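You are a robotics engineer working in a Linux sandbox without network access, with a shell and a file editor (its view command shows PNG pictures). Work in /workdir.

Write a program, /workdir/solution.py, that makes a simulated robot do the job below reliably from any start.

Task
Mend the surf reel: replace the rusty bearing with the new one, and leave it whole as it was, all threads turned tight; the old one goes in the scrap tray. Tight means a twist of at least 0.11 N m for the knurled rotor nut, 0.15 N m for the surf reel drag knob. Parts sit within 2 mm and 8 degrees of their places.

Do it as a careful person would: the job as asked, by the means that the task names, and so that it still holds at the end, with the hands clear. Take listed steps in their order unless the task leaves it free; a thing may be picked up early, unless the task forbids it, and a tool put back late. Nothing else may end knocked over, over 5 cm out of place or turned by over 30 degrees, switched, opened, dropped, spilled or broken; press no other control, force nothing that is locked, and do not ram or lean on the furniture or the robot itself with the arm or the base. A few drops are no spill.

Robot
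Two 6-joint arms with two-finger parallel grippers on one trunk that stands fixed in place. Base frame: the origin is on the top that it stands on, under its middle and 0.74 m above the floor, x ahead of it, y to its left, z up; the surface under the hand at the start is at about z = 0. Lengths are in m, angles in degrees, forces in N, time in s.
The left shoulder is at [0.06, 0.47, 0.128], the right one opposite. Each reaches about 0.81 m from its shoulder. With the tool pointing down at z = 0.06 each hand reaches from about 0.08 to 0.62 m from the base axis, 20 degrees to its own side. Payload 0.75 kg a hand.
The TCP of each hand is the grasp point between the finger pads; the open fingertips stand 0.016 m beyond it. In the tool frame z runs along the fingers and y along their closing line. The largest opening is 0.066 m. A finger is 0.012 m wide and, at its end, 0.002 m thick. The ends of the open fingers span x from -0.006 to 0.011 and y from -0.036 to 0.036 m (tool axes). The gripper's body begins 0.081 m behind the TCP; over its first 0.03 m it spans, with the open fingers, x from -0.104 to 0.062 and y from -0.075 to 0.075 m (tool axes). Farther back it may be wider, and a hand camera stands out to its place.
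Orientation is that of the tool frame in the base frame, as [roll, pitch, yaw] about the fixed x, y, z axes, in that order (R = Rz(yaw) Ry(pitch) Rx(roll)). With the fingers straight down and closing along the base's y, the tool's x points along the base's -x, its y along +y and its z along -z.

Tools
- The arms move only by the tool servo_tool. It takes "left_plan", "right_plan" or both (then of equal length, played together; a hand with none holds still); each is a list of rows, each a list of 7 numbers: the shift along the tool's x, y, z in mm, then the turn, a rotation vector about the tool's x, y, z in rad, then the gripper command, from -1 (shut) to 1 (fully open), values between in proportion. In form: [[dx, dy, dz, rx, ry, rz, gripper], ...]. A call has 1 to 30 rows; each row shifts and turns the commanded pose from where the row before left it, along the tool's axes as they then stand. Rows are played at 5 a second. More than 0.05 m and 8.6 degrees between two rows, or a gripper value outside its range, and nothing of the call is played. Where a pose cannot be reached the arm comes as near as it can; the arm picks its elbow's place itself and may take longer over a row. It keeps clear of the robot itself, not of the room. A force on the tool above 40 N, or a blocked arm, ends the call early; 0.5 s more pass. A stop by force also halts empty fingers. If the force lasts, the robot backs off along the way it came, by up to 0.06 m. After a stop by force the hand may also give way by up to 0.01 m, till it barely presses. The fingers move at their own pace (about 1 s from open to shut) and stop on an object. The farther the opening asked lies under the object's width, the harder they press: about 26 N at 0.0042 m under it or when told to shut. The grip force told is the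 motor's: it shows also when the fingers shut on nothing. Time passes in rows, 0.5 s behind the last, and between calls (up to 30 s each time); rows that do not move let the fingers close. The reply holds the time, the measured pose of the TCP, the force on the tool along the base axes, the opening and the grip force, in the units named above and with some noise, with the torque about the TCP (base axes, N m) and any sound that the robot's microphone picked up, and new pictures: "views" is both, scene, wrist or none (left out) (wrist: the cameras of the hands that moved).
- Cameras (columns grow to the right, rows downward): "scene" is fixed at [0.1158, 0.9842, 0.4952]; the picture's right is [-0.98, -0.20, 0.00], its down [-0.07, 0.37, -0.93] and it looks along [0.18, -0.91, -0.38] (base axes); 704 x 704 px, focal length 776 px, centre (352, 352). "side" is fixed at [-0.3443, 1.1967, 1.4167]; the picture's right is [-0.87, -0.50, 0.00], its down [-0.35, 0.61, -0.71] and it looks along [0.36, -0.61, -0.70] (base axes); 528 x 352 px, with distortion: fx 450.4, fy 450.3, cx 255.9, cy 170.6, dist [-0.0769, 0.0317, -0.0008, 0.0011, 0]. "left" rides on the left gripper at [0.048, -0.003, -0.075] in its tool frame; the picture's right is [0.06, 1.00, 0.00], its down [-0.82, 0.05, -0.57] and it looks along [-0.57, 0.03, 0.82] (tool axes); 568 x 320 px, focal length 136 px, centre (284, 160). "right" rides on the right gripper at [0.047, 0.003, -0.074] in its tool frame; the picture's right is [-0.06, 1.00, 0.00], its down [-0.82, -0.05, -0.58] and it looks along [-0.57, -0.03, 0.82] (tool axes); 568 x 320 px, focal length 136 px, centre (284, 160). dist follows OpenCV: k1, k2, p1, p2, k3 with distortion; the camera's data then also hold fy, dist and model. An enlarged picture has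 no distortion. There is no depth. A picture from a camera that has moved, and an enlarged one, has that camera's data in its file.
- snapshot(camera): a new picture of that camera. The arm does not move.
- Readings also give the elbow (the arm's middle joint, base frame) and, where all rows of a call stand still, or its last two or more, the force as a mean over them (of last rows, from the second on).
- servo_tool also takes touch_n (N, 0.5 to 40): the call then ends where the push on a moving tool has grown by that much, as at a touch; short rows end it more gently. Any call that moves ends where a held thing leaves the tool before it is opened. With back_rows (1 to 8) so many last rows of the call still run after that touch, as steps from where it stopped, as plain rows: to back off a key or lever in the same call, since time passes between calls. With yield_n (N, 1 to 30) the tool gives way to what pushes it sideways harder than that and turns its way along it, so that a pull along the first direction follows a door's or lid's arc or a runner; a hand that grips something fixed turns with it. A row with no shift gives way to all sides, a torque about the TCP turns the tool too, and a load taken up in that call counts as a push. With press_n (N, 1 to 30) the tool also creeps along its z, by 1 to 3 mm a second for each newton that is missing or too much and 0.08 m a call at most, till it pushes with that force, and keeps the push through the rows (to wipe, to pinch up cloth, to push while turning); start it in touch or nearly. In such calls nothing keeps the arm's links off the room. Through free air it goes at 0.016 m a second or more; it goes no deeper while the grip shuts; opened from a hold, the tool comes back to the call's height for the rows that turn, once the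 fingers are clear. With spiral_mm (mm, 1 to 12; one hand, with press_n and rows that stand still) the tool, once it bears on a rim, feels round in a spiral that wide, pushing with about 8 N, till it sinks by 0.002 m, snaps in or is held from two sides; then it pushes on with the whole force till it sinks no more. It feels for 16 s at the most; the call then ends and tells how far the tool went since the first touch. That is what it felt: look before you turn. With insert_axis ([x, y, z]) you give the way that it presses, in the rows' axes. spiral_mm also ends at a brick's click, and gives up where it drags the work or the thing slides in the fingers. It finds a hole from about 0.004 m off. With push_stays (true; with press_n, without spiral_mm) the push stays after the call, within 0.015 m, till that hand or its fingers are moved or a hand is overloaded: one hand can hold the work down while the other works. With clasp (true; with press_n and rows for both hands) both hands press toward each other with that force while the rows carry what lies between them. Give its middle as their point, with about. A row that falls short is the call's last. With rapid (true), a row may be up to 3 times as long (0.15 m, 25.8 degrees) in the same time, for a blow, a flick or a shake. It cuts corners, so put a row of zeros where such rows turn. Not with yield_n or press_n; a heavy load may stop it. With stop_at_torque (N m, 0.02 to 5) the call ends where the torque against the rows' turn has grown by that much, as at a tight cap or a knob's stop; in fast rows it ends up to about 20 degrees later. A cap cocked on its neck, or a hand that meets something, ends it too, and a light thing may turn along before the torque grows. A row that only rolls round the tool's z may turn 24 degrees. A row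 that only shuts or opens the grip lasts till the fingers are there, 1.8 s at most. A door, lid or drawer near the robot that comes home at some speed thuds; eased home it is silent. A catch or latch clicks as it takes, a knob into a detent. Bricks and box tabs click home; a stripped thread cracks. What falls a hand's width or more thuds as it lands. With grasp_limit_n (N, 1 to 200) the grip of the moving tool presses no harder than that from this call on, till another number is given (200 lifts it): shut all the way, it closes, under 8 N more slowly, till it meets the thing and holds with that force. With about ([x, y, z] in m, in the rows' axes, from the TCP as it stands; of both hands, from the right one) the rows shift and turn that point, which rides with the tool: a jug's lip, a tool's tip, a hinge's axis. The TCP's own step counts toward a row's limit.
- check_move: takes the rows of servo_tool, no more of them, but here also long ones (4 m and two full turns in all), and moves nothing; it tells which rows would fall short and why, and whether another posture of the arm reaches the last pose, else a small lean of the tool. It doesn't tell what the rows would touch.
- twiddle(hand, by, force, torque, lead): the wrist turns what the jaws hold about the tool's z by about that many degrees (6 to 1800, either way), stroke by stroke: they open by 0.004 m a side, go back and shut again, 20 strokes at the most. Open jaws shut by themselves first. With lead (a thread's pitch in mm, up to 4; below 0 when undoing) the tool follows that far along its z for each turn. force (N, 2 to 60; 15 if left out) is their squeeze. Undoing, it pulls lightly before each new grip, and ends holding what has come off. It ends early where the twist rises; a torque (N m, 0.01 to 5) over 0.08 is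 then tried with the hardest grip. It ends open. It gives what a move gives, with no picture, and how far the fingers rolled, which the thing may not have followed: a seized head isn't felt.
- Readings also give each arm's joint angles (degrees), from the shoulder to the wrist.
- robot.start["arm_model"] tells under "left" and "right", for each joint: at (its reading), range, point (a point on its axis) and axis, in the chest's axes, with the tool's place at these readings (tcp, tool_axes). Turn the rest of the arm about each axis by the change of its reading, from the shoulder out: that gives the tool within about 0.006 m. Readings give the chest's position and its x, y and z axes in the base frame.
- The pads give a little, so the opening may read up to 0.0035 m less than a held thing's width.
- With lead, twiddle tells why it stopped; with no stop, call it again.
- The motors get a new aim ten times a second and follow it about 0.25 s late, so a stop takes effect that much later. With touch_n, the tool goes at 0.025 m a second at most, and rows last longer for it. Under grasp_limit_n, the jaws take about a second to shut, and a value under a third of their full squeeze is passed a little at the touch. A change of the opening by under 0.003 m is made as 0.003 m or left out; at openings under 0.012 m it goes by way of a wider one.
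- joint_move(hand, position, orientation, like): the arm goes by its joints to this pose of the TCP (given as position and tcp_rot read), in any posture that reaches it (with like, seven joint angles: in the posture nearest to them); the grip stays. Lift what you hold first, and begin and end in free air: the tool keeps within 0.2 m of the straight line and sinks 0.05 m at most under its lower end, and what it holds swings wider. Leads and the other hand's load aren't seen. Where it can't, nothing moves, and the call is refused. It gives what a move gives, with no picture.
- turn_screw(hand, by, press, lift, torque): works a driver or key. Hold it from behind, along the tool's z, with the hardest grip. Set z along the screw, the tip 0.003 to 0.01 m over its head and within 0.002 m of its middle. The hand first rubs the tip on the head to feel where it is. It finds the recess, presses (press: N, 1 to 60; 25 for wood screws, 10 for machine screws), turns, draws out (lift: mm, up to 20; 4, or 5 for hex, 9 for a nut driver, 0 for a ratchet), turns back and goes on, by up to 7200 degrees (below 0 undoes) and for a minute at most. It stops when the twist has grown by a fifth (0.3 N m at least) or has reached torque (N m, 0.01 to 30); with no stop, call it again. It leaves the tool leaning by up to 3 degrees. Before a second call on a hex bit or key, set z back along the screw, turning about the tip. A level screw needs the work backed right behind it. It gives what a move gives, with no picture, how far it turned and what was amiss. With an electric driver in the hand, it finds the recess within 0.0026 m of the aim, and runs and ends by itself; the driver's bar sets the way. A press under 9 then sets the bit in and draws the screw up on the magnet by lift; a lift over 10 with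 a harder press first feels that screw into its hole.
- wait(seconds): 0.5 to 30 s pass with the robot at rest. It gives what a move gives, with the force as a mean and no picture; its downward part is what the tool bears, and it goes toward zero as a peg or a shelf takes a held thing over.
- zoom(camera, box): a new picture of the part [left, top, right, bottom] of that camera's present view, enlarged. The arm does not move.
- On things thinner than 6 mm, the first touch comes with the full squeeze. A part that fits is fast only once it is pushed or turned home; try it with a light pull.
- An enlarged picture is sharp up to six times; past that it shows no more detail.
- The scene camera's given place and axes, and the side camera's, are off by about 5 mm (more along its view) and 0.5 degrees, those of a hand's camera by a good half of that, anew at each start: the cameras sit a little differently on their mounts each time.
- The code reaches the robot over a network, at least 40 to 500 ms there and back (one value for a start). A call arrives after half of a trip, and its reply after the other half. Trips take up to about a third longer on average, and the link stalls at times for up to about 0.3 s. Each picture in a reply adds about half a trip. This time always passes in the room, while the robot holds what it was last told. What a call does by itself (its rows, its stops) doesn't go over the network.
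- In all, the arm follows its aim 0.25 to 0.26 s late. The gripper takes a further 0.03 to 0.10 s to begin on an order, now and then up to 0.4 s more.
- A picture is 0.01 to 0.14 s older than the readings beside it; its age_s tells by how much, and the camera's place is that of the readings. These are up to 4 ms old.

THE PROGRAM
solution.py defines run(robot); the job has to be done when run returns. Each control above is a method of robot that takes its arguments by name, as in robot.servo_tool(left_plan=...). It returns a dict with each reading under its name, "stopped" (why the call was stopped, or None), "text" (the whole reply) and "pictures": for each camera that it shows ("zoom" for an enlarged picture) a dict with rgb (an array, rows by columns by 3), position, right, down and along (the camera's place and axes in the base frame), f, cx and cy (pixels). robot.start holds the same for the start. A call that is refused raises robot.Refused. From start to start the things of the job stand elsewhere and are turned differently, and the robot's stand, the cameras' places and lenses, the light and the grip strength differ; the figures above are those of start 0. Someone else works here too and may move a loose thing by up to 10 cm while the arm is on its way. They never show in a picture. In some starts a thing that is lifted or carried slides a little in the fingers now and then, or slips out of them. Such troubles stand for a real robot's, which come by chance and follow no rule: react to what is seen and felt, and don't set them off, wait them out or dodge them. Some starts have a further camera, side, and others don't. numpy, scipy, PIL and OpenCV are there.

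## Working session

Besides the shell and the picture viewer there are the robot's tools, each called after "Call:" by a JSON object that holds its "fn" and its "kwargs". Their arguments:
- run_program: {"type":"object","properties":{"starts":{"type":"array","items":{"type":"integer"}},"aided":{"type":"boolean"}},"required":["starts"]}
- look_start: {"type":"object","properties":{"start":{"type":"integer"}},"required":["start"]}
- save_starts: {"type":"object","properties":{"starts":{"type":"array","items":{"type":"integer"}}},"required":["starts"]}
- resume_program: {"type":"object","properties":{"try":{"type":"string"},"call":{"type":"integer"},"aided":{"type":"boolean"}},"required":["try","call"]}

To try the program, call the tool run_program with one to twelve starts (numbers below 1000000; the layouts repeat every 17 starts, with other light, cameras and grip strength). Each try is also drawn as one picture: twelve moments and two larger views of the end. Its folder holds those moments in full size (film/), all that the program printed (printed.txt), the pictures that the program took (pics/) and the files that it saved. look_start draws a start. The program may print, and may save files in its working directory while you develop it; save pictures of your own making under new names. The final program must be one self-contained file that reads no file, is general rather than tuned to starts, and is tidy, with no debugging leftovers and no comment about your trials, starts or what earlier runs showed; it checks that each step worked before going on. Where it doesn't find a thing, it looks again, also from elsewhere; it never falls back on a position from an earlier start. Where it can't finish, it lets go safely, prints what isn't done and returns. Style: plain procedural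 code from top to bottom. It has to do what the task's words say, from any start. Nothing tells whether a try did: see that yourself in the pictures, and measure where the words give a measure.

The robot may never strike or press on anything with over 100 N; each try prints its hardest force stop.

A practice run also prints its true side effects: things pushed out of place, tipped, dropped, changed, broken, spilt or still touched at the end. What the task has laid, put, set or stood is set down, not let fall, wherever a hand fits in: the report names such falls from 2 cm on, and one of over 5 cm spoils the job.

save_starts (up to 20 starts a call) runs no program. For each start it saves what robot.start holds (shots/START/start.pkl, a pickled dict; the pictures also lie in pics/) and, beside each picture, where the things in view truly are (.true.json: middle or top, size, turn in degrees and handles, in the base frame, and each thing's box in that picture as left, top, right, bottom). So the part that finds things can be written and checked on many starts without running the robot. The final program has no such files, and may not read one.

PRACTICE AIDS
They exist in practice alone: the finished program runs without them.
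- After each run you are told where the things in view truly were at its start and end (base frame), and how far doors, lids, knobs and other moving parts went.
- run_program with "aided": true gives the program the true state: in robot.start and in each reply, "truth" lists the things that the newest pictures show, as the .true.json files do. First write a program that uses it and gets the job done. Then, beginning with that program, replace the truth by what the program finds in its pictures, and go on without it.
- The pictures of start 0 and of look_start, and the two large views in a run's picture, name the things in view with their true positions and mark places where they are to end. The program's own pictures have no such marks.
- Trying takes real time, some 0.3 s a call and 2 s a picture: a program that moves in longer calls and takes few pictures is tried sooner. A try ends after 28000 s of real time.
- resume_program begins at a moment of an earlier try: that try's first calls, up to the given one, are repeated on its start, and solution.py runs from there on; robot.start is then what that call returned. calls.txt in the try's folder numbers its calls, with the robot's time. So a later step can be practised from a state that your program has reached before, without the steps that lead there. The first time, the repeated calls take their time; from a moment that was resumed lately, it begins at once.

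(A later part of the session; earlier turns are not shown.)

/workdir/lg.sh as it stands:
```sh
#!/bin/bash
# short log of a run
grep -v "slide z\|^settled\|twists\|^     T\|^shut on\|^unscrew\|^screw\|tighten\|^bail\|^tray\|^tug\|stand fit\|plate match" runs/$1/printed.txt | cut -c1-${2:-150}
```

Call:
{"fn": "run_program", "kwargs": {"starts": [0,3,8,11,14,16], "aided": true}}

```text
start 0: the program ran to its end; ended at 2794 s after 1760 calls; force stops 1, the hardest at 44 N; side effects: none; picture: runs/034_start0/film.png
truly, at the start (base frame, m): new bearing middle [0.229, -0.115, 0.005], turned 141.0 degrees; reel rotor middle [0.225, 0.02, 0.114], turned -90.0 degrees; surf reel spool middle [0.24, 0.02, 0.141], turned -90.0 degrees; surf reel drag knob middle [0.24, 0.02, 0.169], turned -90.0 degrees; scrap top [0.24, 0.21, 0.004], turned -90.0 degrees; scrap tray middle [0.24, 0.21, 0.012], turned -90.0 degrees; leaflet middle [0.529, 0.33, 0.133], turned -96.0 degrees
truly, at the end (base frame, m): reel rotor middle [0.225, 0.02, 0.114], turned -90.0 degrees; red shim washer middle [0.172, 0.187, 0.002], turned -176.0 degrees; surf reel spool middle [0.326, 0.115, 0.024], turned 78.0 degrees; knurled rotor nut middle [0.327, 0.2, 0.005], turned -115.0 degrees; surf reel drag knob middle [0.161, 0.117, 0.009], turned 167.0 degrees; rusty bearing middle [0.244, 0.206, 0.009], turned -178.0 degrees; scrap top [0.24, 0.209, 0.004], turned -90.0 degrees; leaflet middle [0.529, 0.33, 0.133], turned -96.0 degrees; scrap tray middle [0.24, 0.209, 0.012], turned -90.0 degrees; yellow ferrule cap middle [0.295, 0.76, 0.009], turned 90.0 degrees
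4.7 behind 6.6 force 6.9 [0.9 0.8] [-0.4  0.8]
gate rotor nut [0. 1. 0.] [  0.2632   0.373  137.691 ]
measure rotor nut 154 like 0.72 share 0.71 [245.7  17.1 137.9] -0.4
hold rotor nut [ 2.4  0.  17. ] expected [ 2.4  0.  17. ] tilt -0.4
settled 3 [ 0.1 -0.  -0.7] [0.2 0.2 0.2]
above rotor nut [ -1.0585  -0.0185 141.1812]
   slide z 158.1 behind 2.1 force 0.4 [-0.2  0.5] [ 0.2 -0.2]
   slide z 154.5 behind 0.9 force 1.9 [-0.1  0.1] [-0.1  0.4]
   slide z 154.5 behind 3.1 force 6.8 [-0.1  0.1] [-0.1  0.4]
gate rotor nut [-1.  0.  0.] [ -1.0285  -0.266  137.5568]
measure rotor nut 155 like 0.90 share 0.77 [244.3  16.8 141.4] 0.1
hold rotor nut [ 2.4  0.  17.1] expected [ 2.4  0.  17. ] tilt 0.1
NOT settled [ 0.4  0.3 -0.3] [-0.1 -0.4  0.2]
above rotor nut [ -0.4614  -1.2613 140.7824]
   slide z 157.5 behind 1.8 force 5.9 [-0.1  0.3] [-0.4  0.1]
gate rotor nut [-0. -1.  0.] [ -0.3608  -1.4638 140.4867]
measure rotor nut 156 like 0.91 share 0.75 [244.8  16.9 142.6] -0.6
hold rotor nut [ 4.2  0.  16.9] expected [ 2.4  0.  17.1] tilt -0.6
NOT settled [1.3 0.6 0.7] [-0.4 -0.6  0.2]
above rotor nut [  0.3762  -0.4291 139.803 ]
   slide z 156.4 behind 2.0 force 5.7 [0.  0.2] [-0.6  0.3]
gate rotor nut [1.8 0.  0. ] [  0.5677  -0.658  139.6086]
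measure rotor nut 157 like 0.91 share 0.83 [245.2  17.4 142.1] 0.1
hold rotor nut [ 5.   0.  16.7] expected [ 4.2  0.  16.9] tilt 0.1
Trying again: the rotor nut has slid in the fingers
Giving up: it went wrong too often. Not done: put on the rotor nut, square up the rotor, put on the shim washer, put on the spool, put on the drag knob.
=== end   t=2756 real=1817 view=157
     T new bearing [0.24, 0.02, 0.086] 51.0 0
     T reel rotor [0.225, 0.02, 0.114] -90.0 0
     T surf reel spool [0.326, 0.115, 0.024] 78.0 0
     T knurled rotor nut [0.241, 0.018, 0.147] -117.0 0
     T surf reel drag knob [0.161, 0.117, 0.009] 167.0 0
     T scrap tray [0.24, 0.209, 0.012] -90.0 0
SET DOWN rotor nut left [0.33 0.2  0.  ]
settled 0 [-1.3 -0.5 -1.1] [-0.1 -0.2 -0.3]
   slide z 35.9 behind -0.2 force 1.1 [0.9 1. ] [ 0. -0.]
   slide z 32.8 behind 0.6 force 0.9 [0.3 1.1] [ 0.  -0.1]
   slide z 29.0 behind 0.7 force 0.3 [0.1 0.9] [ 0. -0.]
   slide z 25.3 behind 1.0 force 0.4 [-0.   1.1] [ 0. -0.]
   slide z 21.8 behind 1.3 force 0.7 [0.3 0.4] [ 0.1 -0.1]
   slide z 18.0 behind 1.5 force 0.9 [0.1 0.1] [ 0.1 -0.1]
   slide z 17.3 behind 4.7 force 16.6 [-0.3  0.6] [ 0.1 -0.1]
measure rotor nut 158 like 0.84 share 0.81 [331.  198.8   0.1] 0.0

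start 3: the program ran to its end; ended at 1156 s after 901 calls; force stops 0; side effects: none; picture: runs/034_start3/film.png
truly, at the start (base frame, m): new bearing middle [0.354, -0.172, 0.005], turned 168.0 degrees; reel rotor middle [0.275, -0.08, 0.114], turned -90.0 degrees; surf reel spool middle [0.29, -0.08, 0.141], turned -90.0 degrees; surf reel drag knob middle [0.29, -0.08, 0.169], turned -90.0 degrees; scrap top [0.29, 0.11, 0.004], turned -90.0 degrees; yellow ferrule cap middle [0.345, 0.66, 0.009], turned 90.0 degrees; winding check middle [0.245, 0.66, 0.005], turned -90.0 degrees; tapered fore grip middle [0.375, 0.73, 0.017], turned -90.0 degrees; red lock nut middle [0.245, 0.73, 0.007], turned 90.0 degrees
truly, at the end (base frame, m): new bearing middle [0.29, -0.08, 0.086], turned -21.0 degrees; reel rotor middle [0.276, -0.08, 0.114], turned -92.0 degrees; surf reel spool middle [0.289, -0.08, 0.141], turned 175.0 degrees; surf reel drag knob middle [0.29, -0.08, 0.169], turned 129.0 degrees; rusty bearing middle [0.281, 0.112, 0.009], turned -80.0 degrees; scrap top [0.29, 0.11, 0.004], turned -90.0 degrees; yellow ferrule cap middle [0.345, 0.66, 0.009], turned 90.0 degrees; winding check middle [0.245, 0.66, 0.005], turned -90.0 degrees; tapered fore grip middle [0.375, 0.73, 0.017], turned -90.0 degrees; red lock nut middle [0.245, 0.73, 0.007], turned 90.0 degrees
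[0.12, 0.11, 0.11]
   tighten 1499: 0.071 drag 0.042 z 187.3
      twists [0.26]
      twists [0.1, 0.1, 0.11]
   tighten 1501: 0.061 drag 0.042 z 187.3
      twists [0.28]
      twists [0.1, 0.12, 0.09]
   tighten 1504: 0.061 drag 0.042 z 187.2
      twists [0.27]
      twists [0.15, 0.13, 0.11]
   tighten 1506: 0.088 drag 0.042 z 187.2
      twists [0.26]
      twists [0.14, 0.12, 0.14]
   tighten 1508: 0.091 drag 0.042 z 187.2
      twists [0.28]
      twists [0.17, 0.13, 0.1]
   tighten 1511: 0.091 drag 0.042 z 187.2
      twists [0.31]
      twists [0.15, 0.16, 0.11]
   tighten 1513: 0.097 drag 0.042 z 187.2
      twists [0.32]
      twists [0.14, 0.11, 0.16]
   tighten 1515: 0.094 drag 0.042 z 187.2
      twists [0.29]
      twists [0.17, 0.17, 0.13]
   tighten 1517: 0.114 drag 0.042 z 187.2
      twists [0.25]
      twists [0.16, 0.17, 0.14]
   tighten 1519: 0.114 drag 0.042 z 187.2
      twists [0.34]
      twists [0.18, 0.16, 0.1]
   tighten 1522: 0.104 drag 0.042 z 187.1
      twists [0.27]
      twists [0.17, 0.17, 0.14]
   tighten 1524: 0.118 drag 0.042 z 187.1
      twists [0.36]
      twists [0.24, 0.21, 0.18]
   tighten 1526: 0.167 drag 0.042 z 187.1
      twists [0.33]
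      twists [0.22, 0.15, 0.17]
   tighten 1528: 0.138 drag 0.042 z 187.1
      twists [0.34]
      twists [0.21, 0.18, 0.18]
   tighten 1531: 0.148 drag 0.042 z 187.2
      twists [0.34]
      twists [0.22, 0.17, 0.18]
   tighten 1533: 0.148 drag 0.042 z 187.2
      twists [0.38]
      twists [0.21, 0.2, 0.17]
   tighten 1535: 0.151 drag 0.042 z 187.2
      twists [0.38]
      twists [0.23, 0.23, 0.22]
   tighten 1537: 0.184 drag 0.042 z 187.2
      twists [0.37]
      twists [0.27, 0.23, 0.2]
   tighten 1539: 0.191 drag 0.042 z 187.2
      twists [0.42]
      twists [0.28, 0.24, 0.21]
   tighten 1541: 0.201 drag 0.042 z 187.2
      twists [0.42]
      twists [0.32, 0.24, 0.24]
   tighten 1543: 0.224 drag 0.042 z 187.2
settled 1 [ 0.1 -0.2  0.4] [0.3 0.2 0.2]
measure drag knob 54 like 0.88 share 0.56 [297.  -87.2 159.9] 0.0
SEATED drag knob [  0.4748   0.1887 159.9279] 159.60779381047493 -50.59550698910037 1543.0391476448847
The reel is mended.
=== end   t=1148 real=858 view=54
     T new bearing [0.29, -0.08, 0.086] -21.0 0
     T reel rotor [0.276, -0.08, 0.114] -92.0 0
     T surf reel spool [0.289, -0.08, 0.141] 175.0 0
     T surf reel drag knob [0.29, -0.08, 0.169] 129.0 0
     T rusty bearing [0.281, 0.112, 0.009] -80.0 0
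     T scrap tray [0.29, 0.11, 0.012] -90.0 0

start 8: the program ran to its end; ended at 2244 s after 1506 calls; force stops 1, the hardest at 40 N; side effects: none; picture: runs/034_start8/film.png
truly, at the start (base frame, m): new bearing middle [0.172, -0.167, 0.005], turned 144.0 degrees; reel rotor middle [0.175, -0.08, 0.114], turned -90.0 degrees; surf reel spool middle [0.19, -0.08, 0.141], turned -90.0 degrees; surf reel drag knob middle [0.19, -0.08, 0.169], turned -90.0 degrees; scrap top [0.19, 0.11, 0.004], turned -90.0 degrees; yellow ferrule cap middle [0.245, 0.66, 0.009], turned 90.0 degrees; winding check middle [0.145, 0.66, 0.005], turned -90.0 degrees; tapered fore grip middle [0.275, 0.73, 0.017], turned -90.0 degrees; leaflet middle [0.505, 0.203, 0.133], turned -88.0 degrees; red lock nut middle [0.145, 0.73, 0.007], turned 90.0 degrees; reel seat middle [0.275, 0.8, 0.037], turned -90.0 degrees
truly, at the end (base frame, m): new bearing middle [0.19, -0.08, 0.086], turned -34.0 degrees; reel rotor middle [0.176, -0.08, 0.114], turned -93.0 degrees; surf reel spool middle [0.189, -0.08, 0.141], turned -174.0 degrees; surf reel drag knob middle [0.19, -0.08, 0.169], turned 139.0 degrees; rusty bearing middle [0.187, 0.112, 0.009], turned -6.0 degrees; scrap top [0.19, 0.111, 0.004], turned -90.0 degrees; yellow ferrule cap middle [0.245, 0.66, 0.009], turned 90.0 degrees; tapered fore grip middle [0.275, 0.73, 0.017], turned -90.0 degrees; winding check middle [0.145, 0.66, 0.005], turned -90.0 degrees; leaflet middle [0.505, 0.203, 0.133], turned -88.0 degrees; red lock nut middle [0.145, 0.73, 0.007], turned 90.0 degrees
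7, 0.03, 0.04]
   tighten 1479: 0.004 drag 0.042 z 189.2
      twists [0.32]
      twists [0.12, 0.07, 0.07]
   tighten 1489: 0.044 drag 0.042 z 189.2
      twists [0.36]
      twists [0.21, 0.13, 0.1]
   tighten 1499: 0.104 drag 0.042 z 188.9
      twists [0.26]
      twists [0.14, 0.11, 0.1]
   tighten 1502: 0.074 drag 0.042 z 189.0
      twists [0.21]
      twists [0.13, 0.13, 0.12]
   tighten 1504: 0.084 drag 0.042 z 189.0
      twists [0.26]
      twists [0.14, 0.13, 0.11]
   tighten 1506: 0.084 drag 0.042 z 189.0
      twists [0.24]
      twists [0.14, 0.12, 0.1]
   tighten 1509: 0.077 drag 0.042 z 189.0
      twists [0.28]
      twists [0.14, 0.11, 0.14]
   tighten 1511: 0.088 drag 0.042 z 189.1
      twists [0.28]
      twists [0.16, 0.14, 0.11]
   tighten 1513: 0.094 drag 0.042 z 189.0
      twists [0.24]
      twists [0.15, 0.14, 0.14]
   tighten 1516: 0.101 drag 0.042 z 189.0
      twists [0.26]
      twists [0.17, 0.15, 0.1]
   tighten 1518: 0.098 drag 0.042 z 189.1
      twists [0.28]
      twists [0.17, 0.17, 0.17]
   tighten 1520: 0.128 drag 0.042 z 189.3
      twists [0.31]
      twists [0.17, 0.16, 0.13]
   tighten 1523: 0.111 drag 0.042 z 189.3
      twists [0.27]
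      twists [0.19, 0.14, 0.16]
   tighten 1525: 0.121 drag 0.042 z 189.3
      twists [0.31]
      twists [0.18, 0.16, 0.15]
   tighten 1527: 0.121 drag 0.042 z 189.3
      twists [0.3]
      twists [0.19, 0.21, 0.19]
   tighten 1529: 0.154 drag 0.042 z 189.3
      twists [0.36]
      twists [0.19, 0.21, 0.17]
   tighten 1532: 0.148 drag 0.042 z 189.2
      twists [0.39]
      twists [0.2, 0.19, 0.22]
   tighten 1534: 0.161 drag 0.042 z 189.2
      twists [0.4]
      twists [0.24, 0.2, 0.2]
   tighten 1536: 0.171 drag 0.042 z 189.2
      twists [0.34]
      twists [0.2, 0.18, 0.18]
   tighten 1538: 0.144 drag 0.042 z 189.3
      twists [0.37]
      twists [0.27, 0.24, 0.25]
   tighten 1541: 0.211 drag 0.042 z 189.3
settled 0 [-0.7  0.7  0.5] [-0.2 -0.  -0.4]
measure drag knob 107 like 0.86 share 0.67 [188.8 -81.9 159.2] 0.0
SEATED drag knob [ -0.0507  -0.0668 159.2287] 159.48652984050702 -39.46141227124145 1540.5447561724168
The reel is mended.
=== end   t=2235 real=1576 view=107
     T new bearing [0.19, -0.08, 0.086] -34.0 0
     T reel rotor [0.176, -0.08, 0.114] -93.0 0
     T surf reel spool [0.189, -0.08, 0.141] -174.0 0
     T surf reel drag knob [0.19, -0.08, 0.169] 139.0 0
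     T rusty bearing [0.187, 0.112, 0.009] -6.0 0
     T scrap tray [0.19, 0.111, 0.012] -90.0 0

start 11: the program crashed; ended at 904 s after 591 calls; force stops 0; side effects: sr rotor is still touched; picture: runs/034_start11/film.png
truly, at the start (base frame, m): new bearing middle [0.225, -0.113, 0.005], turned 90.0 degrees; reel rotor middle [0.275, -0.03, 0.114], turned -90.0 degrees; surf reel spool middle [0.29, -0.03, 0.141], turned -90.0 degrees; surf reel drag knob middle [0.29, -0.03, 0.169], turned -90.0 degrees; scrap top [0.29, 0.16, 0.004], turned -90.0 degrees; scrap tray middle [0.29, 0.16, 0.012], turned -90.0 degrees; leaflet middle [0.458, 0.364, 0.133], turned -92.0 degrees
truly, at the end (base frame, m): new bearing middle [0.29, -0.03, 0.086], turned 95.0 degrees; reel rotor middle [0.421, -0.301, 0.039], turned -91.0 degrees; red shim washer middle [0.407, -0.202, 0.002], turned -134.0 degrees; surf reel spool middle [0.336, -0.229, 0.024], turned -87.0 degrees; knurled rotor nut middle [0.259, -0.263, 0.005], turned -9.0 degrees; surf reel drag knob middle [0.37, -0.149, 0.009], turned 152.0 degrees; rusty bearing middle [0.287, 0.172, 0.009], turned -135.0 degrees; scrap top [0.289, 0.161, 0.004], turned -90.0 degrees; leaflet middle [0.458, 0.364, 0.133], turned -92.0 degrees; yellow ferrule cap middle [0.345, 0.71, 0.009], turned 90.0 degrees; winding check middle [0.245, 0.71, 0.005], turned -90.0 degrees; scrap tray middle [0.289, 0.161, 0.012], turned -90.0 degrees
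z 121.9 behind -3.5 force -0.8 [-0.  -0.1] [-0.8 -1.2]
   slide z 117.1 behind -3.4 force -0.2 [0.1 0.2] [-0.6 -1.1]
   slide z 112.9 behind -2.6 force 0.3 [ 0.1 -0. ] [-0.7 -1.3]
   slide z 108.2 behind -2.4 force 0.7 [0.3 0. ] [-0.7 -1.2]
   slide z 103.4 behind -2.2 force 1.1 [0.  0.2] [-0.6 -1.1]
   slide z 100.1 behind -0.6 force 3.0 [0.  0.1] [-0.7 -1.1]
   slide z 98.8 behind 3.1 force 5.4 [0.1 0.1] [-0.4 -0.7]
   slide z 98.8 behind 5.6 force 11.3 [0.3 1. ] [-0.3 -0.4]
down new bearing [-0.7567  1.6214 80.6833]
settled 1 [ 0.2 -0.1  1. ] [-0.4  0.1  0. ]
   slide z 108.1 behind 2.4 force 8.7 [0.2 0.2] [-0.   0.2]
   slide z 108.1 behind 6.3 force 11.6 [0.2 0.2] [-0.   0.2]
   slide z 108.0 behind 10.0 force 15.3 [0.3 0.2] [-0.   0.3]
pressed [291.2542 -29.5531  81.6687]
settled 0 [-0.1 -0.3  0.3] [-0.2 -0.  -0. ]
measure new bearing 73 like 0.55 share 0.64 [290.9 -28.6  79.7] 0.0
SEATED new bearing [-0.3627  0.9416 79.6629] 81.65257346100074 None 0
=== put on the rotor   t=880 real=582 view=73
     T new bearing [0.29, -0.03, 0.086] 95.0 0
     T reel rotor [0.42, -0.301, 0.032] -89.0 0
     T surf reel spool [0.336, -0.229, 0.024] -87.0 0
     T surf reel drag knob [0.37, -0.149, 0.009] 152.0 0
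     T rusty bearing [0.287, 0.172, 0.009] -135.0 0
     T scrap tray [0.289, 0.161, 0.012] -90.0 0
PICK rotor right [ 0.438  -0.3009  0.0009] -266.0 0 0.03739989328853975
settled 1 [ 0.1  0.4 -0.4] [-0.4  0.1 -0.1]
measure rotor 74 like 0.99 share 0.88 [ 437.9 -300.6    1. ] 0.0
bail 52 52 -176.0
settled 0 [-0.   0.7 -0.4] [-0.4  0.1 -0.1]
NOT settled [-2.4 -1.3 -2.9] [-0.1  0.3  0.1]
shut on rotor t 902.1 p [ 441.  -295.9   47.3] tilt [0.6 0.4] yaw -266.2 F [2.7, 0.9, 0.7] T [-0.04, 0.03, 0.02] w 0.0465 32.1  []
Traceback (most recent call last):
  File "solution.py", line 1676, in run
    persist(job, *steps[0][1:])
    ~~~~~~~^^^^^^^^^^^^^^^^^^^^
  File "solution.py", line 1656, in persist
    return step(job, *part)
  File "solution.py", line 1614, in put_on
    thread_on(job, part)
    ~~~~~~~~~^^^^^^^^^^^
  File "solution.py", line 1469, in thread_on
    yaw = job.bail - part.facing if part is job.parts.rotor else working_yaw(job, hand)
          ~~~~~~~~~^~~~~~~~~~~~~
TypeError: unsupported operand type(s) for -: 'NoneType' and 'float'

start 14: the program ran to its end; ended at 287 s after 150 calls; force stops 0; side effects: none; picture: runs/034_start14/film.png
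truly, at the start (base frame, m): new bearing middle [0.11, -0.193, 0.005], turned 26.0 degrees; reel rotor middle [0.175, 0.02, 0.114], turned -90.0 degrees; surf reel spool middle [0.19, 0.02, 0.141], turned -90.0 degrees; surf reel drag knob middle [0.19, 0.02, 0.169], turned -90.0 degrees; scrap top [0.19, 0.21, 0.004], turned -90.0 degrees; leaflet middle [0.402, 0.313, 0.133], turned -93.0 degrees; scrap tray middle [0.19, 0.21, 0.012], turned -90.0 degrees
truly, at the end (base frame, m): new bearing middle [0.11, -0.193, 0.005], turned 26.0 degrees; reel rotor middle [0.175, 0.02, 0.114], turned -90.0 degrees; surf reel spool middle [0.19, 0.02, 0.141], turned -90.0 degrees; surf reel drag knob middle [0.19, 0.02, 0.169], turned -90.0 degrees; scrap top [0.19, 0.21, 0.004], turned -90.0 degrees; leaflet middle [0.402, 0.313, 0.133], turned -93.0 degrees; scrap tray middle [0.19, 0.21, 0.012], turned -90.0 degrees; yellow ferrule cap middle [0.245, 0.76, 0.009], turned 90.0 degrees
e match 0.58 [0.1835 0.015 ] 8.0
stand fit 31 21 72 0 [ 3.8 -1.1 -1.1] [0.19 0.35 0.92]
stand fit 31 21 69 0 [-1.5  0.2 -0. ] [-0.03 -0.25 -0.05]
stand fit 31 18 67 0 [-0.9 -1.4 -0.2] [ 0.23 -0.15  0.07]
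stand fit 31 17 71 69 [-0.3  1.8  1.2] [-0.32 -0.01 -0.01]
offsets right [ 0.52  0.32  0.09 -1.51  1.36  0.01]
settled 1 [-0.5  0.9  1.1] [ 0.1 -0.1  0.2]
stand fit 32 27 63 15 [ 1.6 -1.   2.1] [ 0.04  0.97 -0.06]
Trying again: the stand is not where it seemed to be
mount right [-2.1  2.1  3.1] [-0.13 -0.03  0.29] 0.89
mount right [-2.1  2.1  3.1] [-0.14 -0.02  0.31] 0.88
mount right [-2.1  2.1  3.2] [-0.14 -0.02  0.34] 0.91
reel 36 [0.75 0.09] [0.1775 0.0075 0.164 ]
settled 0 [ 2.6  0.9 -0.3] [ 0.  -0.4 -0.6]
plate match 0.58 [0.1835 0.0155] 8.0
stand fit 37 15 62 0 [-0.6 -2.5 -1.5] [ 0.35 -0.38  0.79]
stand fit 37 16 62 0 [-0.8  0.7  0.1] [-0.13 -0.11 -0.07]
stand fit 37 16 61 0 [1.6 4.5 0.9] [-0.78  0.3   0.04]
stand fit 37 15 60 65 [ 1.5 -3.4  1. ] [0.55 0.29 0.19]
offsets right [ 0.5   0.32 -0.02 -1.42  1.51  0.08]
settled 1 [-0.8 -0.1  0.9] [ 0.2 -0.1  0.3]
stand fit 38 27 60 19 [ 0.4 -0.3  1.4] [-0.02  0.83 -0.19]
Trying again: the stand is not where it seemed to be
mount right [-2.1  2.1  3.1] [-0.14 -0.03  0.29] 0.87
mount right [-2.1  2.1  3.1] [-0.13 -0.02  0.31] 0.96
reel 41 [0.74 0.09] [0.1775 0.005  0.164 ]
settled 0 [ 1.2  0.4 -0.8] [-0.1 -0.1 -0.5]
plate match 0.58 [0.1815 0.015 ] 8.0
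stand fit 42 18 70 0 [ 2.   1.8 -1.2] [-0.28  0.34  0.99]
stand fit 42 17 75 0 [ 0.  -1.2 -0.1] [ 0.21  0.   -0.02]
stand fit 42 18 73 0 [0.4 0.6 0.2] [-0.11  0.07  0.05]
stand fit 42 18 69 64 [-2.6 -1.1  0.5] [ 0.18 -0.4   0.  ]
offsets right [ 0.49  0.33  0.06 -1.41  1.44 -0.01]
settled 4 [ 0.1 -0.1  0.3] [0.1 0.4 0.5]
stand fit 43 23 55 15 [ 0.5 -1.2  1.8] [ 0.06  0.86 -0.21]
Trying again: the stand is not where it seemed to be
Giving up: it went wrong too often. Not done: find the reel, look round, take off the drag knob, take off the spool, take off the shim washer, take off the rotor nut, take off the rotor, scrap the rusty bearing, put on the new bearing, put on the rotor, put on the rotor nut, square up the rotor, put on the shim washer, put on the spool, put on the drag knob.
=== end   t=277 real=163 view=43
     T new bearing [0.11, -0.193, 0.005] 26.0 0
     T reel rotor [0.175, 0.02, 0.114] -90.0 0
     T surf reel spool [0.19, 0.02, 0.141] -90.0 0
     T surf reel drag knob [0.19, 0.02, 0.169] -90.0 0
     T scrap tray [0.19, 0.21, 0.012] -90.0 0

start 16: the program ran to its end; ended at 1642 s after 1053 calls; force stops 0; side effects: none; picture: runs/034_start16/film.png
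truly, at the start (base frame, m): new bearing middle [0.122, -0.27, 0.005], turned 77.0 degrees; reel rotor middle [0.175, -0.03, 0.114], turned -90.0 degrees; surf reel spool middle [0.19, -0.03, 0.141], turned -90.0 degrees; surf reel drag knob middle [0.19, -0.03, 0.169], turned -90.0 degrees; scrap top [0.19, 0.16, 0.004], turned -90.0 degrees; leaflet middle [0.439, 0.343, 0.133], turned -92.0 degrees; yellow ferrule cap middle [0.245, 0.71, 0.009], turned 90.0 degrees; winding check middle [0.145, 0.71, 0.005], turned -90.0 degrees; tapered fore grip middle [0.275, 0.78, 0.017], turned -90.0 degrees
truly, at the end (base frame, m): new bearing middle [0.19, -0.03, 0.086], turned 73.0 degrees; reel rotor middle [0.175, -0.029, 0.114], turned -92.0 degrees; surf reel spool middle [0.189, -0.03, 0.141], turned 177.0 degrees; knurled rotor nut middle [0.19, -0.03, 0.129], turned 56.0 degrees; surf reel drag knob middle [0.19, -0.03, 0.169], turned 130.0 degrees; rusty bearing middle [0.19, 0.153, 0.009], turned 3.0 degrees; scrap top [0.19, 0.16, 0.004], turned -90.0 degrees; leaflet middle [0.439, 0.343, 0.133], turned -92.0 degrees; yellow ferrule cap middle [0.245, 0.71, 0.009], turned 90.0 degrees; winding check middle [0.145, 0.71, 0.005], turned -90.0 degrees; tapered fore grip middle [0.275, 0.78, 0.017], turned -90.0 degrees
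5 z 189.8
      twists [0.24]
      twists [0.12, 0.1, 0.06]
   tighten 1500: 0.058 drag 0.035 z 189.8
      twists [0.26]
      twists [0.15, 0.13, 0.1]
   tighten 1502: 0.092 drag 0.035 z 189.8
      twists [0.25]
      twists [0.15, 0.14, 0.1]
   tighten 1505: 0.095 drag 0.035 z 189.9
      twists [0.28]
      twists [0.11, 0.09, 0.13]
   tighten 1507: 0.075 drag 0.035 z 189.6
      twists [0.25]
      twists [0.11, 0.11, 0.12]
   tighten 1509: 0.078 drag 0.035 z 189.6
      twists [0.2]
      twists [0.13, 0.1, 0.11]
   tighten 1511: 0.078 drag 0.035 z 189.7
      twists [0.28]
      twists [0.16, 0.16, 0.15]
   tighten 1514: 0.122 drag 0.035 z 189.7
      twists [0.26]
      twists [0.11, 0.12, 0.1]
   tighten 1516: 0.075 drag 0.035 z 189.7
      twists [0.28]
      twists [0.15, 0.19, 0.14]
   tighten 1519: 0.125 drag 0.035 z 189.8
      twists [0.28]
      twists [0.19, 0.16, 0.16]
   tighten 1521: 0.135 drag 0.035 z 189.8
      twists [0.31]
      twists [0.16, 0.11, 0.1]
   tighten 1523: 0.088 drag 0.035 z 189.6
      twists [0.32]
      twists [0.14, 0.19, 0.16]
   tighten 1526: 0.128 drag 0.035 z 189.7
      twists [0.32]
      twists [0.19, 0.17, 0.17]
   tighten 1528: 0.142 drag 0.035 z 189.7
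      twists [0.32]
      twists [0.15, 0.16, 0.16]
   tighten 1530: 0.122 drag 0.035 z 189.8
      twists [0.39]
      twists [0.22, 0.22, 0.16]
   tighten 1532: 0.165 drag 0.035 z 189.8
      twists [0.32]
      twists [0.16, 0.19, 0.19]
   tighten 1534: 0.145 drag 0.035 z 189.8
      twists [0.37]
      twists [0.23, 0.22, 0.2]
   tighten 1537: 0.182 drag 0.035 z 189.8
      twists [0.41]
      twists [0.24, 0.26, 0.23]
   tighten 1539: 0.208 drag 0.035 z 189.9
      twists [0.39]
      twists [0.27, 0.21, 0.19]
   tighten 1541: 0.188 drag 0.035 z 190.2
      twists [0.41]
      twists [0.27, 0.24, 0.26]
   tighten 1543: 0.222 drag 0.035 z 190.2
settled 0 [-0.2 -0.5 -0.9] [-0.4  0.3 -0. ]
measure drag knob 64 like 0.85 share 0.60 [184.9 -32.7 159.7] 0.0
SEATED drag knob [  0.2199  -0.2627 159.6501] 159.7531168201666 -58.04305154611557 1543.269110242538
The reel is mended.
=== end   t=1632 real=1132 view=64
     T new bearing [0.19, -0.03, 0.086] 73.0 0
     T reel rotor [0.175, -0.029, 0.114] -92.0 0
     T surf reel spool [0.189, -0.03, 0.141] 177.0 0
     T knurled rotor nut [0.19, -0.03, 0.129] 56.0 0
     T surf reel drag knob [0.19, -0.03, 0.169] 130.0 0
     T rusty bearing [0.19, 0.153, 0.009] 3.0 0
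     T scrap tray [0.19, 0.16, 0.012] -90.0 0
```

```bash
cd /workdir && ./lg.sh 034_start0 170 | grep -v "^NOT settled" | head -150
```

```text
=== find the reel   t=0 real=0 view=0
mount right [ 5.7  0.5 -7.8] [ 0.16  0.01 -0.02] 0.92
mount right [ 5.7  0.6 -7.8] [ 0.18  0.   -0.03] 0.96
reel 3 [0.67 0.06] [0.2525 0.02   0.164 ]
mount left [1.6 2.6 0.5] [-0.05 -0.04 -0.01] 0.87
mount left [1.6 2.5 0.5] [-0.06 -0.02 -0.03] 0.93
offsets right [-1.38 -1.53  2.26  2.36 -0.83 -1.66]
offsets left [-0.06 -0.35  0.27  0.17 -2.11  0.07]
stand [0.2441 0.019  0.    ] -2.3624939395547115 left [ 0.22 -1.01  1.27  0.15 -2.71  0.23]
=== look round   t=72 real=41 view=9
no new bearing 10 0.06
no new bearing 11 0.0
no new bearing 12 0.0
no new bearing 13 0.05
measure new bearing 14 like 1.00 share 0.86 [ 224.2 -115.1   -1.3] 0.0
=== take off the drag knob   t=103 real=61 view=19
measure drag knob 20 like 0.90 share 0.65 [244.4  19.3 161.4] 0.0
SET DOWN drag knob left [0.16 0.12 0.  ]
measure drag knob 21 like 0.88 share 0.71 [162.1 117.5  -0.8] 0.0
=== take off the spool   t=255 real=169 view=21
measure spool 22 like 0.99 share 0.94 [244.3  19.  117.5] 0.0
SET DOWN spool left [0.33 0.12 0.  ]
measure spool 23 like 0.97 share 0.90 [326.6 116.2  -0.1] 0.0
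=== take off the shim washer   t=307 real=208 view=23
measure shim washer 24 like 0.41 share 0.62 [244.4  19.4 137.4] 0.0
SET DOWN shim washer left [0.17 0.19 0.  ]
measure shim washer 25 like 0.91 share 0.62 [173.6 187.1  -1.1] 0.0
=== take off the rotor nut   t=364 real=259 view=25
measure rotor nut 26 like 0.80 share 0.77 [244.   19.1 124. ] 0.0
SET DOWN rotor nut left [0.34 0.2  0.  ]
measure rotor nut 27 like 0.88 share 0.85 [341.2 194.2   0.2] 0.0
=== take off the rotor   t=512 real=358 view=27
measure rotor 28 like 0.97 share 0.94 [243.9  19.   82.5] 0.0
STOPPED t 539.7 p [242.3  17.6 158.7] tilt [-0.6  0.7] yaw -99.9 F [-0.1, 1.0, 2.7] T [-0.02, 0.05, 0.01] w 0.0061 26.5 stopped in row 8 (left hand): the held thing left 
Trying again: stopped in row 8 (left hand): the held thing left the tool; the commanded pose is now the measured one
measure rotor 30 like 0.97 share 0.96 [244.   19.4  81.9] 0.0
measure rotor 32 like 0.97 share 1.00 [243.7  19.5  82.5] 0.0
SET DOWN rotor left [0.36 0.31 0.  ]
measure rotor 34 like 0.97 share 0.98 [362.  305.8  -0.7] 0.0
=== scrap the rusty bearing   t=598 real=411 view=35
measure rusty bearing 36 like 0.46 share 0.69 [244.   19.1  81.9] 0.0
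SET DOWN rusty bearing left [0.2414 0.21   0.004 ]
measure rusty bearing 38 like 0.91 share 0.89 [245.  205.4   3.8] 0.0
=== put on the new bearing   t=706 real=491 view=40
PICK new bearing right [ 0.2242 -0.1151 -0.0013] 105 -15 0.007939737172220851
measure new bearing 41 like 1.00 share 0.81 [ 228.7 -122.    -2.1] 0.0
SET DOWN new bearing right [0.14 0.03 0.  ]
measure new bearing 42 like 1.00 share 0.89 [139.6  31.1   1.2] 0.0
PICK new bearing left [0.1396 0.0311 0.0012] 165 0 0.016358746464588417
measure new bearing 43 like 1.00 share 0.81 [136.8  35.4  -1. ] 0.0
measure new bearing 44 like 1.00 share 0.99 [247.3  18.4 181.3] 0.2
hold new bearing [ 3.6  0.1 16.8] expected [ 2.4 -1.2 17.3] tilt 0.2
above new bearing [  0.2354   0.5772 140.2514]
gate new bearing [0. 0. 0.] [ -0.0151   0.3235 139.7461]
measure new bearing 45 like 0.99 share 0.91 [244.8  17.1 141.5] -0.2
hold new bearing [ 3.8  0.1 16.6] expected [ 3.6  0.1 16.8] tilt -0.2
above new bearing [ -0.3577   0.2582 141.1481]
gate new bearing [0. 0. 0.] [ -0.5032   0.2177 137.6427]
measure new bearing 46 like 0.99 share 0.89 [245.6  17.4 142.9] -0.6
hold new bearing [ 3.7  0.  16.7] expected [ 3.8  0.1 16.6] tilt -0.6
above new bearing [  0.2809   0.3748 140.8266]
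gate new bearing [1. 0. 0.] [  0.3345   0.4215 140.8189]
measure new bearing 47 like 0.99 share 0.89 [246.2  17.6 142.6] -0.5
hold new bearing [ 3.8  0.  16.7] expected [ 3.7  0.  16.7] tilt -0.5
above new bearing [  0.3012   0.8449 140.8277]
gate new bearing [0. 1. 0.] [  0.7111   1.2777 137.8195]
measure new bearing 48 like 0.92 share 0.89 [244.4  18.5 143.3] -0.8
hold new bearing [ 3.8  0.  16.7] expected [ 3.8  0.  16.7] tilt -0.8
above new bearing [ -0.6524  -0.0549 140.9866]
gate new bearing [-1.  0.  0.] [ -0.8677   0.0845 137.4818]
measure new bearing 49 like 0.99 share 0.98 [244.7  16.9 144.2] -0.8
hold new bearing [ 3.8  0.  16.7] expected [ 3.8  0.  16.7] tilt -0.8
above new bearing [ -0.7624  -1.7986 139.8875]
gate new bearing [-0. -1.  0.] [ -0.7902  -2.2285 139.6931]
measure new bearing 50 like 0.99 share 0.89 [245.7  18.3 145.4] 0.0
hold new bearing [ 6.1 -0.  16.4] expected [ 3.8  0.  16.7] tilt 0.0
Trying again: the new bearing has slid in the fingers
SET DOWN new bearing left [0.15 0.05 0.  ]
measure new bearing 51 like 1.00 share 0.86 [148.5  46.6  -0.6] 0.0
PICK new bearing left [ 0.1485  0.0466 -0.0006] 135 0 0.01833005357208836
measure new bearing 52 like 1.00 share 0.91 [149.2  45.8  -0.1] 0.0
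measure new bearing 53 like 1.00 share 0.95 [248.4  15.3 181.9] 0.5
hold new bearing [ 0.9 -0.  16.9] expected [ 1.9 -1.7 17.6] tilt 0.5
Trying again: the new bearing does not go over the shaft
SET DOWN new bearing left [0.15 0.05 0.  ]
measure new bearing 54 like 1.00 share 0.93 [148.9  49.4  -0.1] 0.0
PICK new bearing left [ 0.1489  0.0494 -0.0001] 135 0 0.01630155215370885
measure new bearing 55 like 1.00 share 0.95 [149.1  49.2  -0.3] 0.0
measure new bearing 56 like 1.00 share 0.95 [248.1  16.2 181. ] -0.2
hold new bearing [ 1.1  0.  16.9] expected [ 1.5 -0.6 17.3] tilt -0.2
above new bearing [ -0.0265   0.2068 140.8438]
gate new bearing [0. 0. 0.] [  0.2532   0.0102 137.425 ]
measure new bearing 57 like 0.84 share 0.86 [245.3  17.2 140.1] -0.0
hold new bearing [ 1.1  0.  16.9] expected [ 1.1  0.  16.9] tilt -0.0
above new bearing [ -0.034    0.3022 139.972 ]
gate new bearing [0. 0. 0.] [ -0.2859   0.0809 137.4522]
measure new bearing 58 like 0.82 share 0.85 [245.5  17.4 141.4] 0.4
hold new bearing [ 1.2  0.  16.8] expected [ 1.1  0.  16.9] tilt 0.4
above new bearing [  0.0514   0.1977 141.1134]
gate new bearing [1. 0. 0.] [ -0.0193  -0.0515 137.7782]
measure new bearing 59 like 0.83 share 0.85 [245.5  17.3 140.5] -0.6
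hold new bearing [ 1.5  0.1 16.6] expected [ 1.2  0.  16.8] tilt -0.6
above new bearing [ -0.0301   1.3848 140.7409]
gate new bearing [0. 1. 0.] [  0.1962   0.4253 137.8414]
measure new bearing 60 like 0.84 share 0.79 [245.8  20.  142. ] -0.2
hold new bearing [ 1.5 -0.  16.6] expected [ 1.5  0.1 16.6] tilt -0.2
above new bearing [ -0.6843   0.2254 141.6867]
gate new bearing [-1.  0.  0.] [ -0.377    0.3024 137.544 ]
measure new bearing 61 like 0.83 share 0.87 [244.7  17.  138.3] 0.3
hold new bearing [ 1.5  0.1 16.7] expected [ 1.5 -0.  16.6] tilt 0.3
above new bearing [  0.2185  -0.5188 140.7553]
gate new bearing [-0. -1.  0.] [ -0.0985  -1.2536 141.0699]
measure new bearing 62 like 0.82 share 0.89 [245.6  17.1 140.6] -0.0
hold new bearing [ 3.1  0.1 16.8] expected [ 1.5  0.1 16.7] tilt -0.0
above new bearing [  0.1846  -0.8356 140.4171]
gate new bearing [1.8 0.  0. ] [  0.4831  -1.5968 140.2361]
measure new bearing 63 like 0.90 share 0.85 [245.9  17.3 140.9] -0.0
hold new bearing [ 5.1  0.  16.6] expected [ 3.1  0.1 16.8] tilt -0.0
above new bearing [  0.9803   1.7468 139.3206]
gate new bearing [0.9    1.5588 0.    ] [  0.7976   1.7784 137.6213]
measure new bearing 64 like 0.90 share 0.93 [246.5  19.1 144.1] -0.2
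hold new bearing [ 5.1 -0.  16.6] expected [ 5.1  0.  16.6] tilt -0.2
above new bearing [ -1.2957   2.1825 139.8995]
gate new bearing [-0.9     1.5588  0.    ] [ -1.3646   3.1537 135.7868]
measure new bearing 65 like 0.99 share 0.91 [243.9  19.1 144.5] -0.1
hold new bearing [ 5.1  0.  16.7] expected [ 5.1 -0.  16.6] tilt -0.1
above new bearing [ -1.7469   0.1159 140.0975]
gate new bearing [-1.8  0.   0. ] [ -1.1537  -0.0113 137.6051]
measure new bearing 66 like 0.91 share 0.85 [244.6  17.  139.3] 0.5
hold new bearing [ 5.2  0.  16.6] expected [ 5.1  0.  16.7] tilt 0.5
above new bearing [ -0.9285  -0.9805 140.9157]
gate new bearing [-0.9    -1.5588  0.    ] [ -0.5078  -2.5313 140.5424]
measure new bearing 67 like 0.90 share 0.86 [243.   18.5 141.6] 0.6
hold new bearing [ 7.9 -0.  16.6] expected [ 5.2  0.  16.6] tilt 0.6
Trying again: the new bearing has slid in the fingers
SET DOWN new bearing left [0.15 0.05 0.  ]
measure new bearing 68 like 1.00 share 0.86 [147.7  46.9  -0.7] 0.0
PICK new bearing left [ 0.1477  0.0469 -0.0007] 135 0 0.01885655558603651
measure new bearing 69 like 1.00 share 0.96 [147.8  46.2   0. ] 0.0
measure new bearing 70 like 1.00 share 0.89 [245.4  15.9 181.7] 0.2
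hold new bearing [ 2.6  0.  17.1] expected [ 3.5  0.3 17.3] tilt 0.2
above new bearing [ -0.2509   0.2006 140.4396]
gate new bearing [0. 0. 0.] [  0.0027   0.1769 138.5273]
measure new bearing 71 like 0.99 share 0.95 [245.5  17.3 142.5] 0.7
hold new bearing [ 2.7 -0.  17. ] expected [ 2.6  0.  17.1] tilt 0.7
above new bearing [  0.074    0.3863 142.4396]
gate new bearing [0. 0. 0.] [  0.2196   0.4861 142.9414]
measure new bearing 72 like 0.99 share 0.91 [245.1  17.  143. ] 0.3
hold new bearing [ 2.6 -0.  17. ] expected [ 2.7 -0.  17. ] tilt 0.3
above new bearing [ -0.1062  -0.0282 139.9958]
```

```bash
cd /workdir && awk '/=== put on the new/{f=1} f' runs/034_start0/printed.txt | grep -v "^     T" | sed -n '22,125p' | cut -c1-130
```

```text
settled 0 [0.3 0.  0.3] [-0.5  0.2 -0.1]
   slide z 17.3 behind -0.5 force 6.8 [-1.3 -0. ] [0. 0.]
   slide z 17.3 behind 2.4 force 12.4 [-1.3 -0.3] [-0.  -0.2]
shut on new bearing t 811.5 p [134.2  35.   17.6] tilt [-0.3 -0.3] yaw -195.0 F [0.0, -2.4, 0.2] T [0.06, 0.04, 0.02] w 0.0228 26.
measure new bearing 44 like 1.00 share 0.99 [247.3  18.4 181.3] 0.2
hold new bearing [ 3.6  0.1 16.8] expected [ 2.4 -1.2 17.3] tilt 0.2
settled 6 [ 0.2 -0.2 -0.1] [ 0.1 -0.1  0.2]
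   slide z 184.4 behind 0.6 force 1.5 [0.5 0. ] [-0.3  0.1]
   slide z 175.1 behind -1.5 force 1.0 [0.4 0.8] [-0.4  0.3]
   slide z 168.8 behind -0.6 force 1.3 [0.3 0.8] [-0.4  0.3]
   slide z 163.7 behind 1.4 force 1.4 [0.4 0.6] [-0.3  0.1]
   slide z 158.9 behind 0.2 force 0.7 [0.8 0.9] [-0.1  0.3]
NOT settled [-0.2 -0.3  0.3] [-0.9  0.   0. ]
above new bearing [  0.2354   0.5772 140.2514]
   slide z 156.9 behind 2.2 force 0.3 [-0.3  0.3] [-0.1  1.1]
   slide z 156.7 behind 4.3 force 3.2 [-0.3  0.3] [-0.2  1.1]
   slide z 156.5 behind 6.4 force 4.4 [-0.4  0.1] [-0.2  1.1]
gate new bearing [0. 0. 0.] [ -0.0151   0.3235 139.7461]
measure new bearing 45 like 0.99 share 0.91 [244.8  17.1 141.5] -0.2
hold new bearing [ 3.8  0.1 16.6] expected [ 3.6  0.1 16.8] tilt -0.2
settled 0 [ 0.3 -0.1 -0.6] [-0.5 -0.3 -0. ]
above new bearing [ -0.3577   0.2582 141.1481]
   slide z 157.5 behind 2.0 force 2.7 [-0.2  0.5] [-0.4  0.4]
   slide z 154.2 behind 1.0 force 1.6 [-0.3  0.4] [-0.5  0.7]
   slide z 154.2 behind 3.2 force 6.0 [-0.3  0.4] [-0.5  0.7]
gate new bearing [0. 0. 0.] [ -0.5032   0.2177 137.6427]
measure new bearing 46 like 0.99 share 0.89 [245.6  17.4 142.9] -0.6
hold new bearing [ 3.7  0.  16.7] expected [ 3.8  0.1 16.6] tilt -0.6
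NOT settled [ 0.6 -0.2 -0.3] [-0.6 -0.2 -0.5]
above new bearing [  0.2809   0.3748 140.8266]
   slide z 157.7 behind 2.4 force 3.7 [-0.2  0.4] [-0.4  0.8]
   slide z 157.5 behind 4.3 force 5.2 [-0.1  0.4] [-0.4  0.8]
gate new bearing [1. 0. 0.] [  0.3345   0.4215 140.8189]
measure new bearing 47 like 0.99 share 0.89 [246.2  17.6 142.6] -0.5
hold new bearing [ 3.8  0.  16.7] expected [ 3.7  0.  16.7] tilt -0.5
settled 3 [-0.3  0.2 -0.3] [-0.1  0.1  0.2]
above new bearing [  0.3012   0.8449 140.8277]
   slide z 157.8 behind 2.5 force 0.4 [0.3 0.8] [0.3 0.2]
   slide z 154.9 behind 1.8 force 0.1 [0.4 1.2] [0.1 0.6]
   slide z 154.5 behind 3.5 force 2.3 [0.1 0.9] [0.  0.7]
   slide z 154.5 behind 5.7 force 4.0 [0.2 0.7] [0.1 0.6]
gate new bearing [0. 1. 0.] [  0.7111   1.2777 137.8195]
measure new bearing 48 like 0.92 share 0.89 [244.4  18.5 143.3] -0.8
hold new bearing [ 3.8  0.  16.7] expected [ 3.8  0.  16.7] tilt -0.8
settled 6 [-0.3  0.1 -0.5] [0.  0.2 0.3]
above new bearing [ -0.6524  -0.0549 140.9866]
   slide z 155.1 behind -0.4 force 0.3 [-0.7  0.7] [ 0.2 -0. ]
   slide z 154.2 behind 0.9 force 3.5 [-0.4  0.7] [0.1 0.1]
   slide z 154.2 behind 3.1 force 7.5 [-0.4  0.6] [0.1 0.1]
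gate new bearing [-1.  0.  0.] [ -0.8677   0.0845 137.4818]
measure new bearing 49 like 0.99 share 0.98 [244.7  16.9 144.2] -0.8
hold new bearing [ 3.8  0.  16.7] expected [ 3.8  0.  16.7] tilt -0.8
NOT settled [0.7 0.8 0.6] [-0.  -0.1  0.1]
above new bearing [ -0.7624  -1.7986 139.8875]
   slide z 156.4 behind 2.0 force 5.3 [-0.2  0. ] [-0.2 -0.1]
gate new bearing [-0. -1.  0.] [ -0.7902  -2.2285 139.6931]
measure new bearing 50 like 0.99 share 0.89 [245.7  18.3 145.4] 0.0
hold new bearing [ 6.1 -0.  16.4] expected [ 3.8  0.  16.7] tilt 0.0
Trying again: the new bearing has slid in the fingers
SET DOWN new bearing left [0.15 0.05 0.  ]
settled 0 [-0.8 -0.9 -0.5] [-0.3  0.1 -0.3]
   slide z 32.7 behind -2.7 force 0.6 [0.6 2.1] [0.1 0.3]
   slide z 31.1 behind -0.5 force 0.6 [0.9 0.6] [ 0.2 -0.1]
   slide z 26.8 behind -0.9 force 0.5 [0.7 1. ] [ 0.2 -0.1]
   slide z 23.3 behind -0.5 force 1.0 [0.9 0.9] [ 0.2 -0.1]
   slide z 19.6 behind -0.5 force 0.7 [0.8 0.3] [ 0.2 -0.1]
   slide z 17.2 behind 1.0 force 9.6 [-0.1  0.7] [-0.2 -0.2]
measure new bearing 51 like 1.00 share 0.86 [148.5  46.6  -0.6] 0.0
PICK new bearing left [ 0.1485  0.0466 -0.0006] 135 0 0.01833005357208836
settled 0 [-1.  -0.5  0.1] [ 0.3 -0.   0. ]
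measure new bearing 52 like 1.00 share 0.91 [149.2  45.8  -0.1] 0.0
settled 3 [ 0.1 -0.7  0.6] [ 0.2 -0.1  0.3]
settled 0 [-0.3 -0.2 -1.1] [-0.4  0.2 -0.3]
   slide z 19.3 behind -0.8 force 0.4 [-1.1  0.1] [-0.2  0.4]
   slide z 17.2 behind 0.1 force 7.6 [-1.1 -0.3] [-0.2  0.4]
shut on new bearing t 977.7 p [146.8  45.9  17.4] tilt [-0.2  0.1] yaw -224.7 F [0.2, -2.1, 1.8] T [0.06, -0.01, -0.02] w 0.0228 2
measure new bearing 53 like 1.00 share 0.95 [248.4  15.3 181.9] 0.5
hold new bearing [ 0.9 -0.  16.9] expected [ 1.9 -1.7 17.6] tilt 0.5
settled 4 [-0.7 -0.1 -0.9] [ 0.1 -0.2 -0.3]
   slide z 185.5 behind 1.0 force 0.8 [ 1.  -0.2] [-0.2 -0.2]
   slide z 177.1 behind -0.1 force 1.6 [1.1 0.5] [-0.2  0. ]
   slide z 174.2 behind 4.3 force 4.2 [0.8 0.4] [-0.1 -0.3]
   slide z 170.4 behind 7.8 force 0.3 [0.2 0.7] [ 0.2 -0.7]
Trying again: the new bearing does not go over the shaft
SET DOWN new bearing left [0.15 0.05 0.  ]
settled 1 [-0.3  1.2  0.8] [-0.3 -0.3  0.2]
   slide z 33.6 behind -0.7 force -0.4 [-0.4  1.6] [-0.3  0.5]
   slide z 29.8 behind -0.5 force 1.5 [0.9 2.4] [-0.   0.7]
   slide z 26.0 behind -0.4 force 1.6 [1.  2.2] [0.  0.6]
   slide z 21.4 behind -1.1 force 1.2 [0.9 2.9] [0.1 0.4]
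   slide z 19.1 behind 0.5 force 0.8 [0.9 2.2] [0.1 0.3]
   slide z 17.5 behind 2.8 force 13.5 [1.  1.9] [0.1 0.1]
measure new bearing 54 like 1.00 share 0.93 [148.9  49.4  -0.1] 0.0
PICK new bearing left [ 0.1489  0.0494 -0.0001] 135 0 0.01630155215370885
settled 0 [ 0.6 -1.6  1.1] [-0.3  0.2  0.2]
measure new bearing 55 like 1.00 share 0.95 [149.1  49.2  -0.3] 0.0
settled 1 [ 0.8  0.9 -0.7] [-0.1 -0.2 -0.2]
settled 1 [ 0.1 -0.3  0.2] [0.4 0.3 0.3]
   slide z 18.4 behind -0.1 force 1.2 [-0.5  0.4] [ 0.4 -0.3]
   slide z 17.1 behind 1.5 force 9.7 [-0.8  0.4] [ 0.  -0.4]
shut on new bearing t 1042.9 p [147.6  50.   17.1] tilt [ 0.  -0.5] yaw -225.1 F [0.2, -2.6, 1.5] T [0.11, 0.04, -0.01] w 0.0228 2
measure new bearing 56 like 1.00 share 0.95 [248.1  16.2 181. ] -0.2
hold new bearing [ 1.1  0.  16.9] expected [ 1.5 -0.6 17.3] tilt -0.2
settled 4 [-0.2 -0.6  1.4] [-0.5 -0.4  0.1]
```

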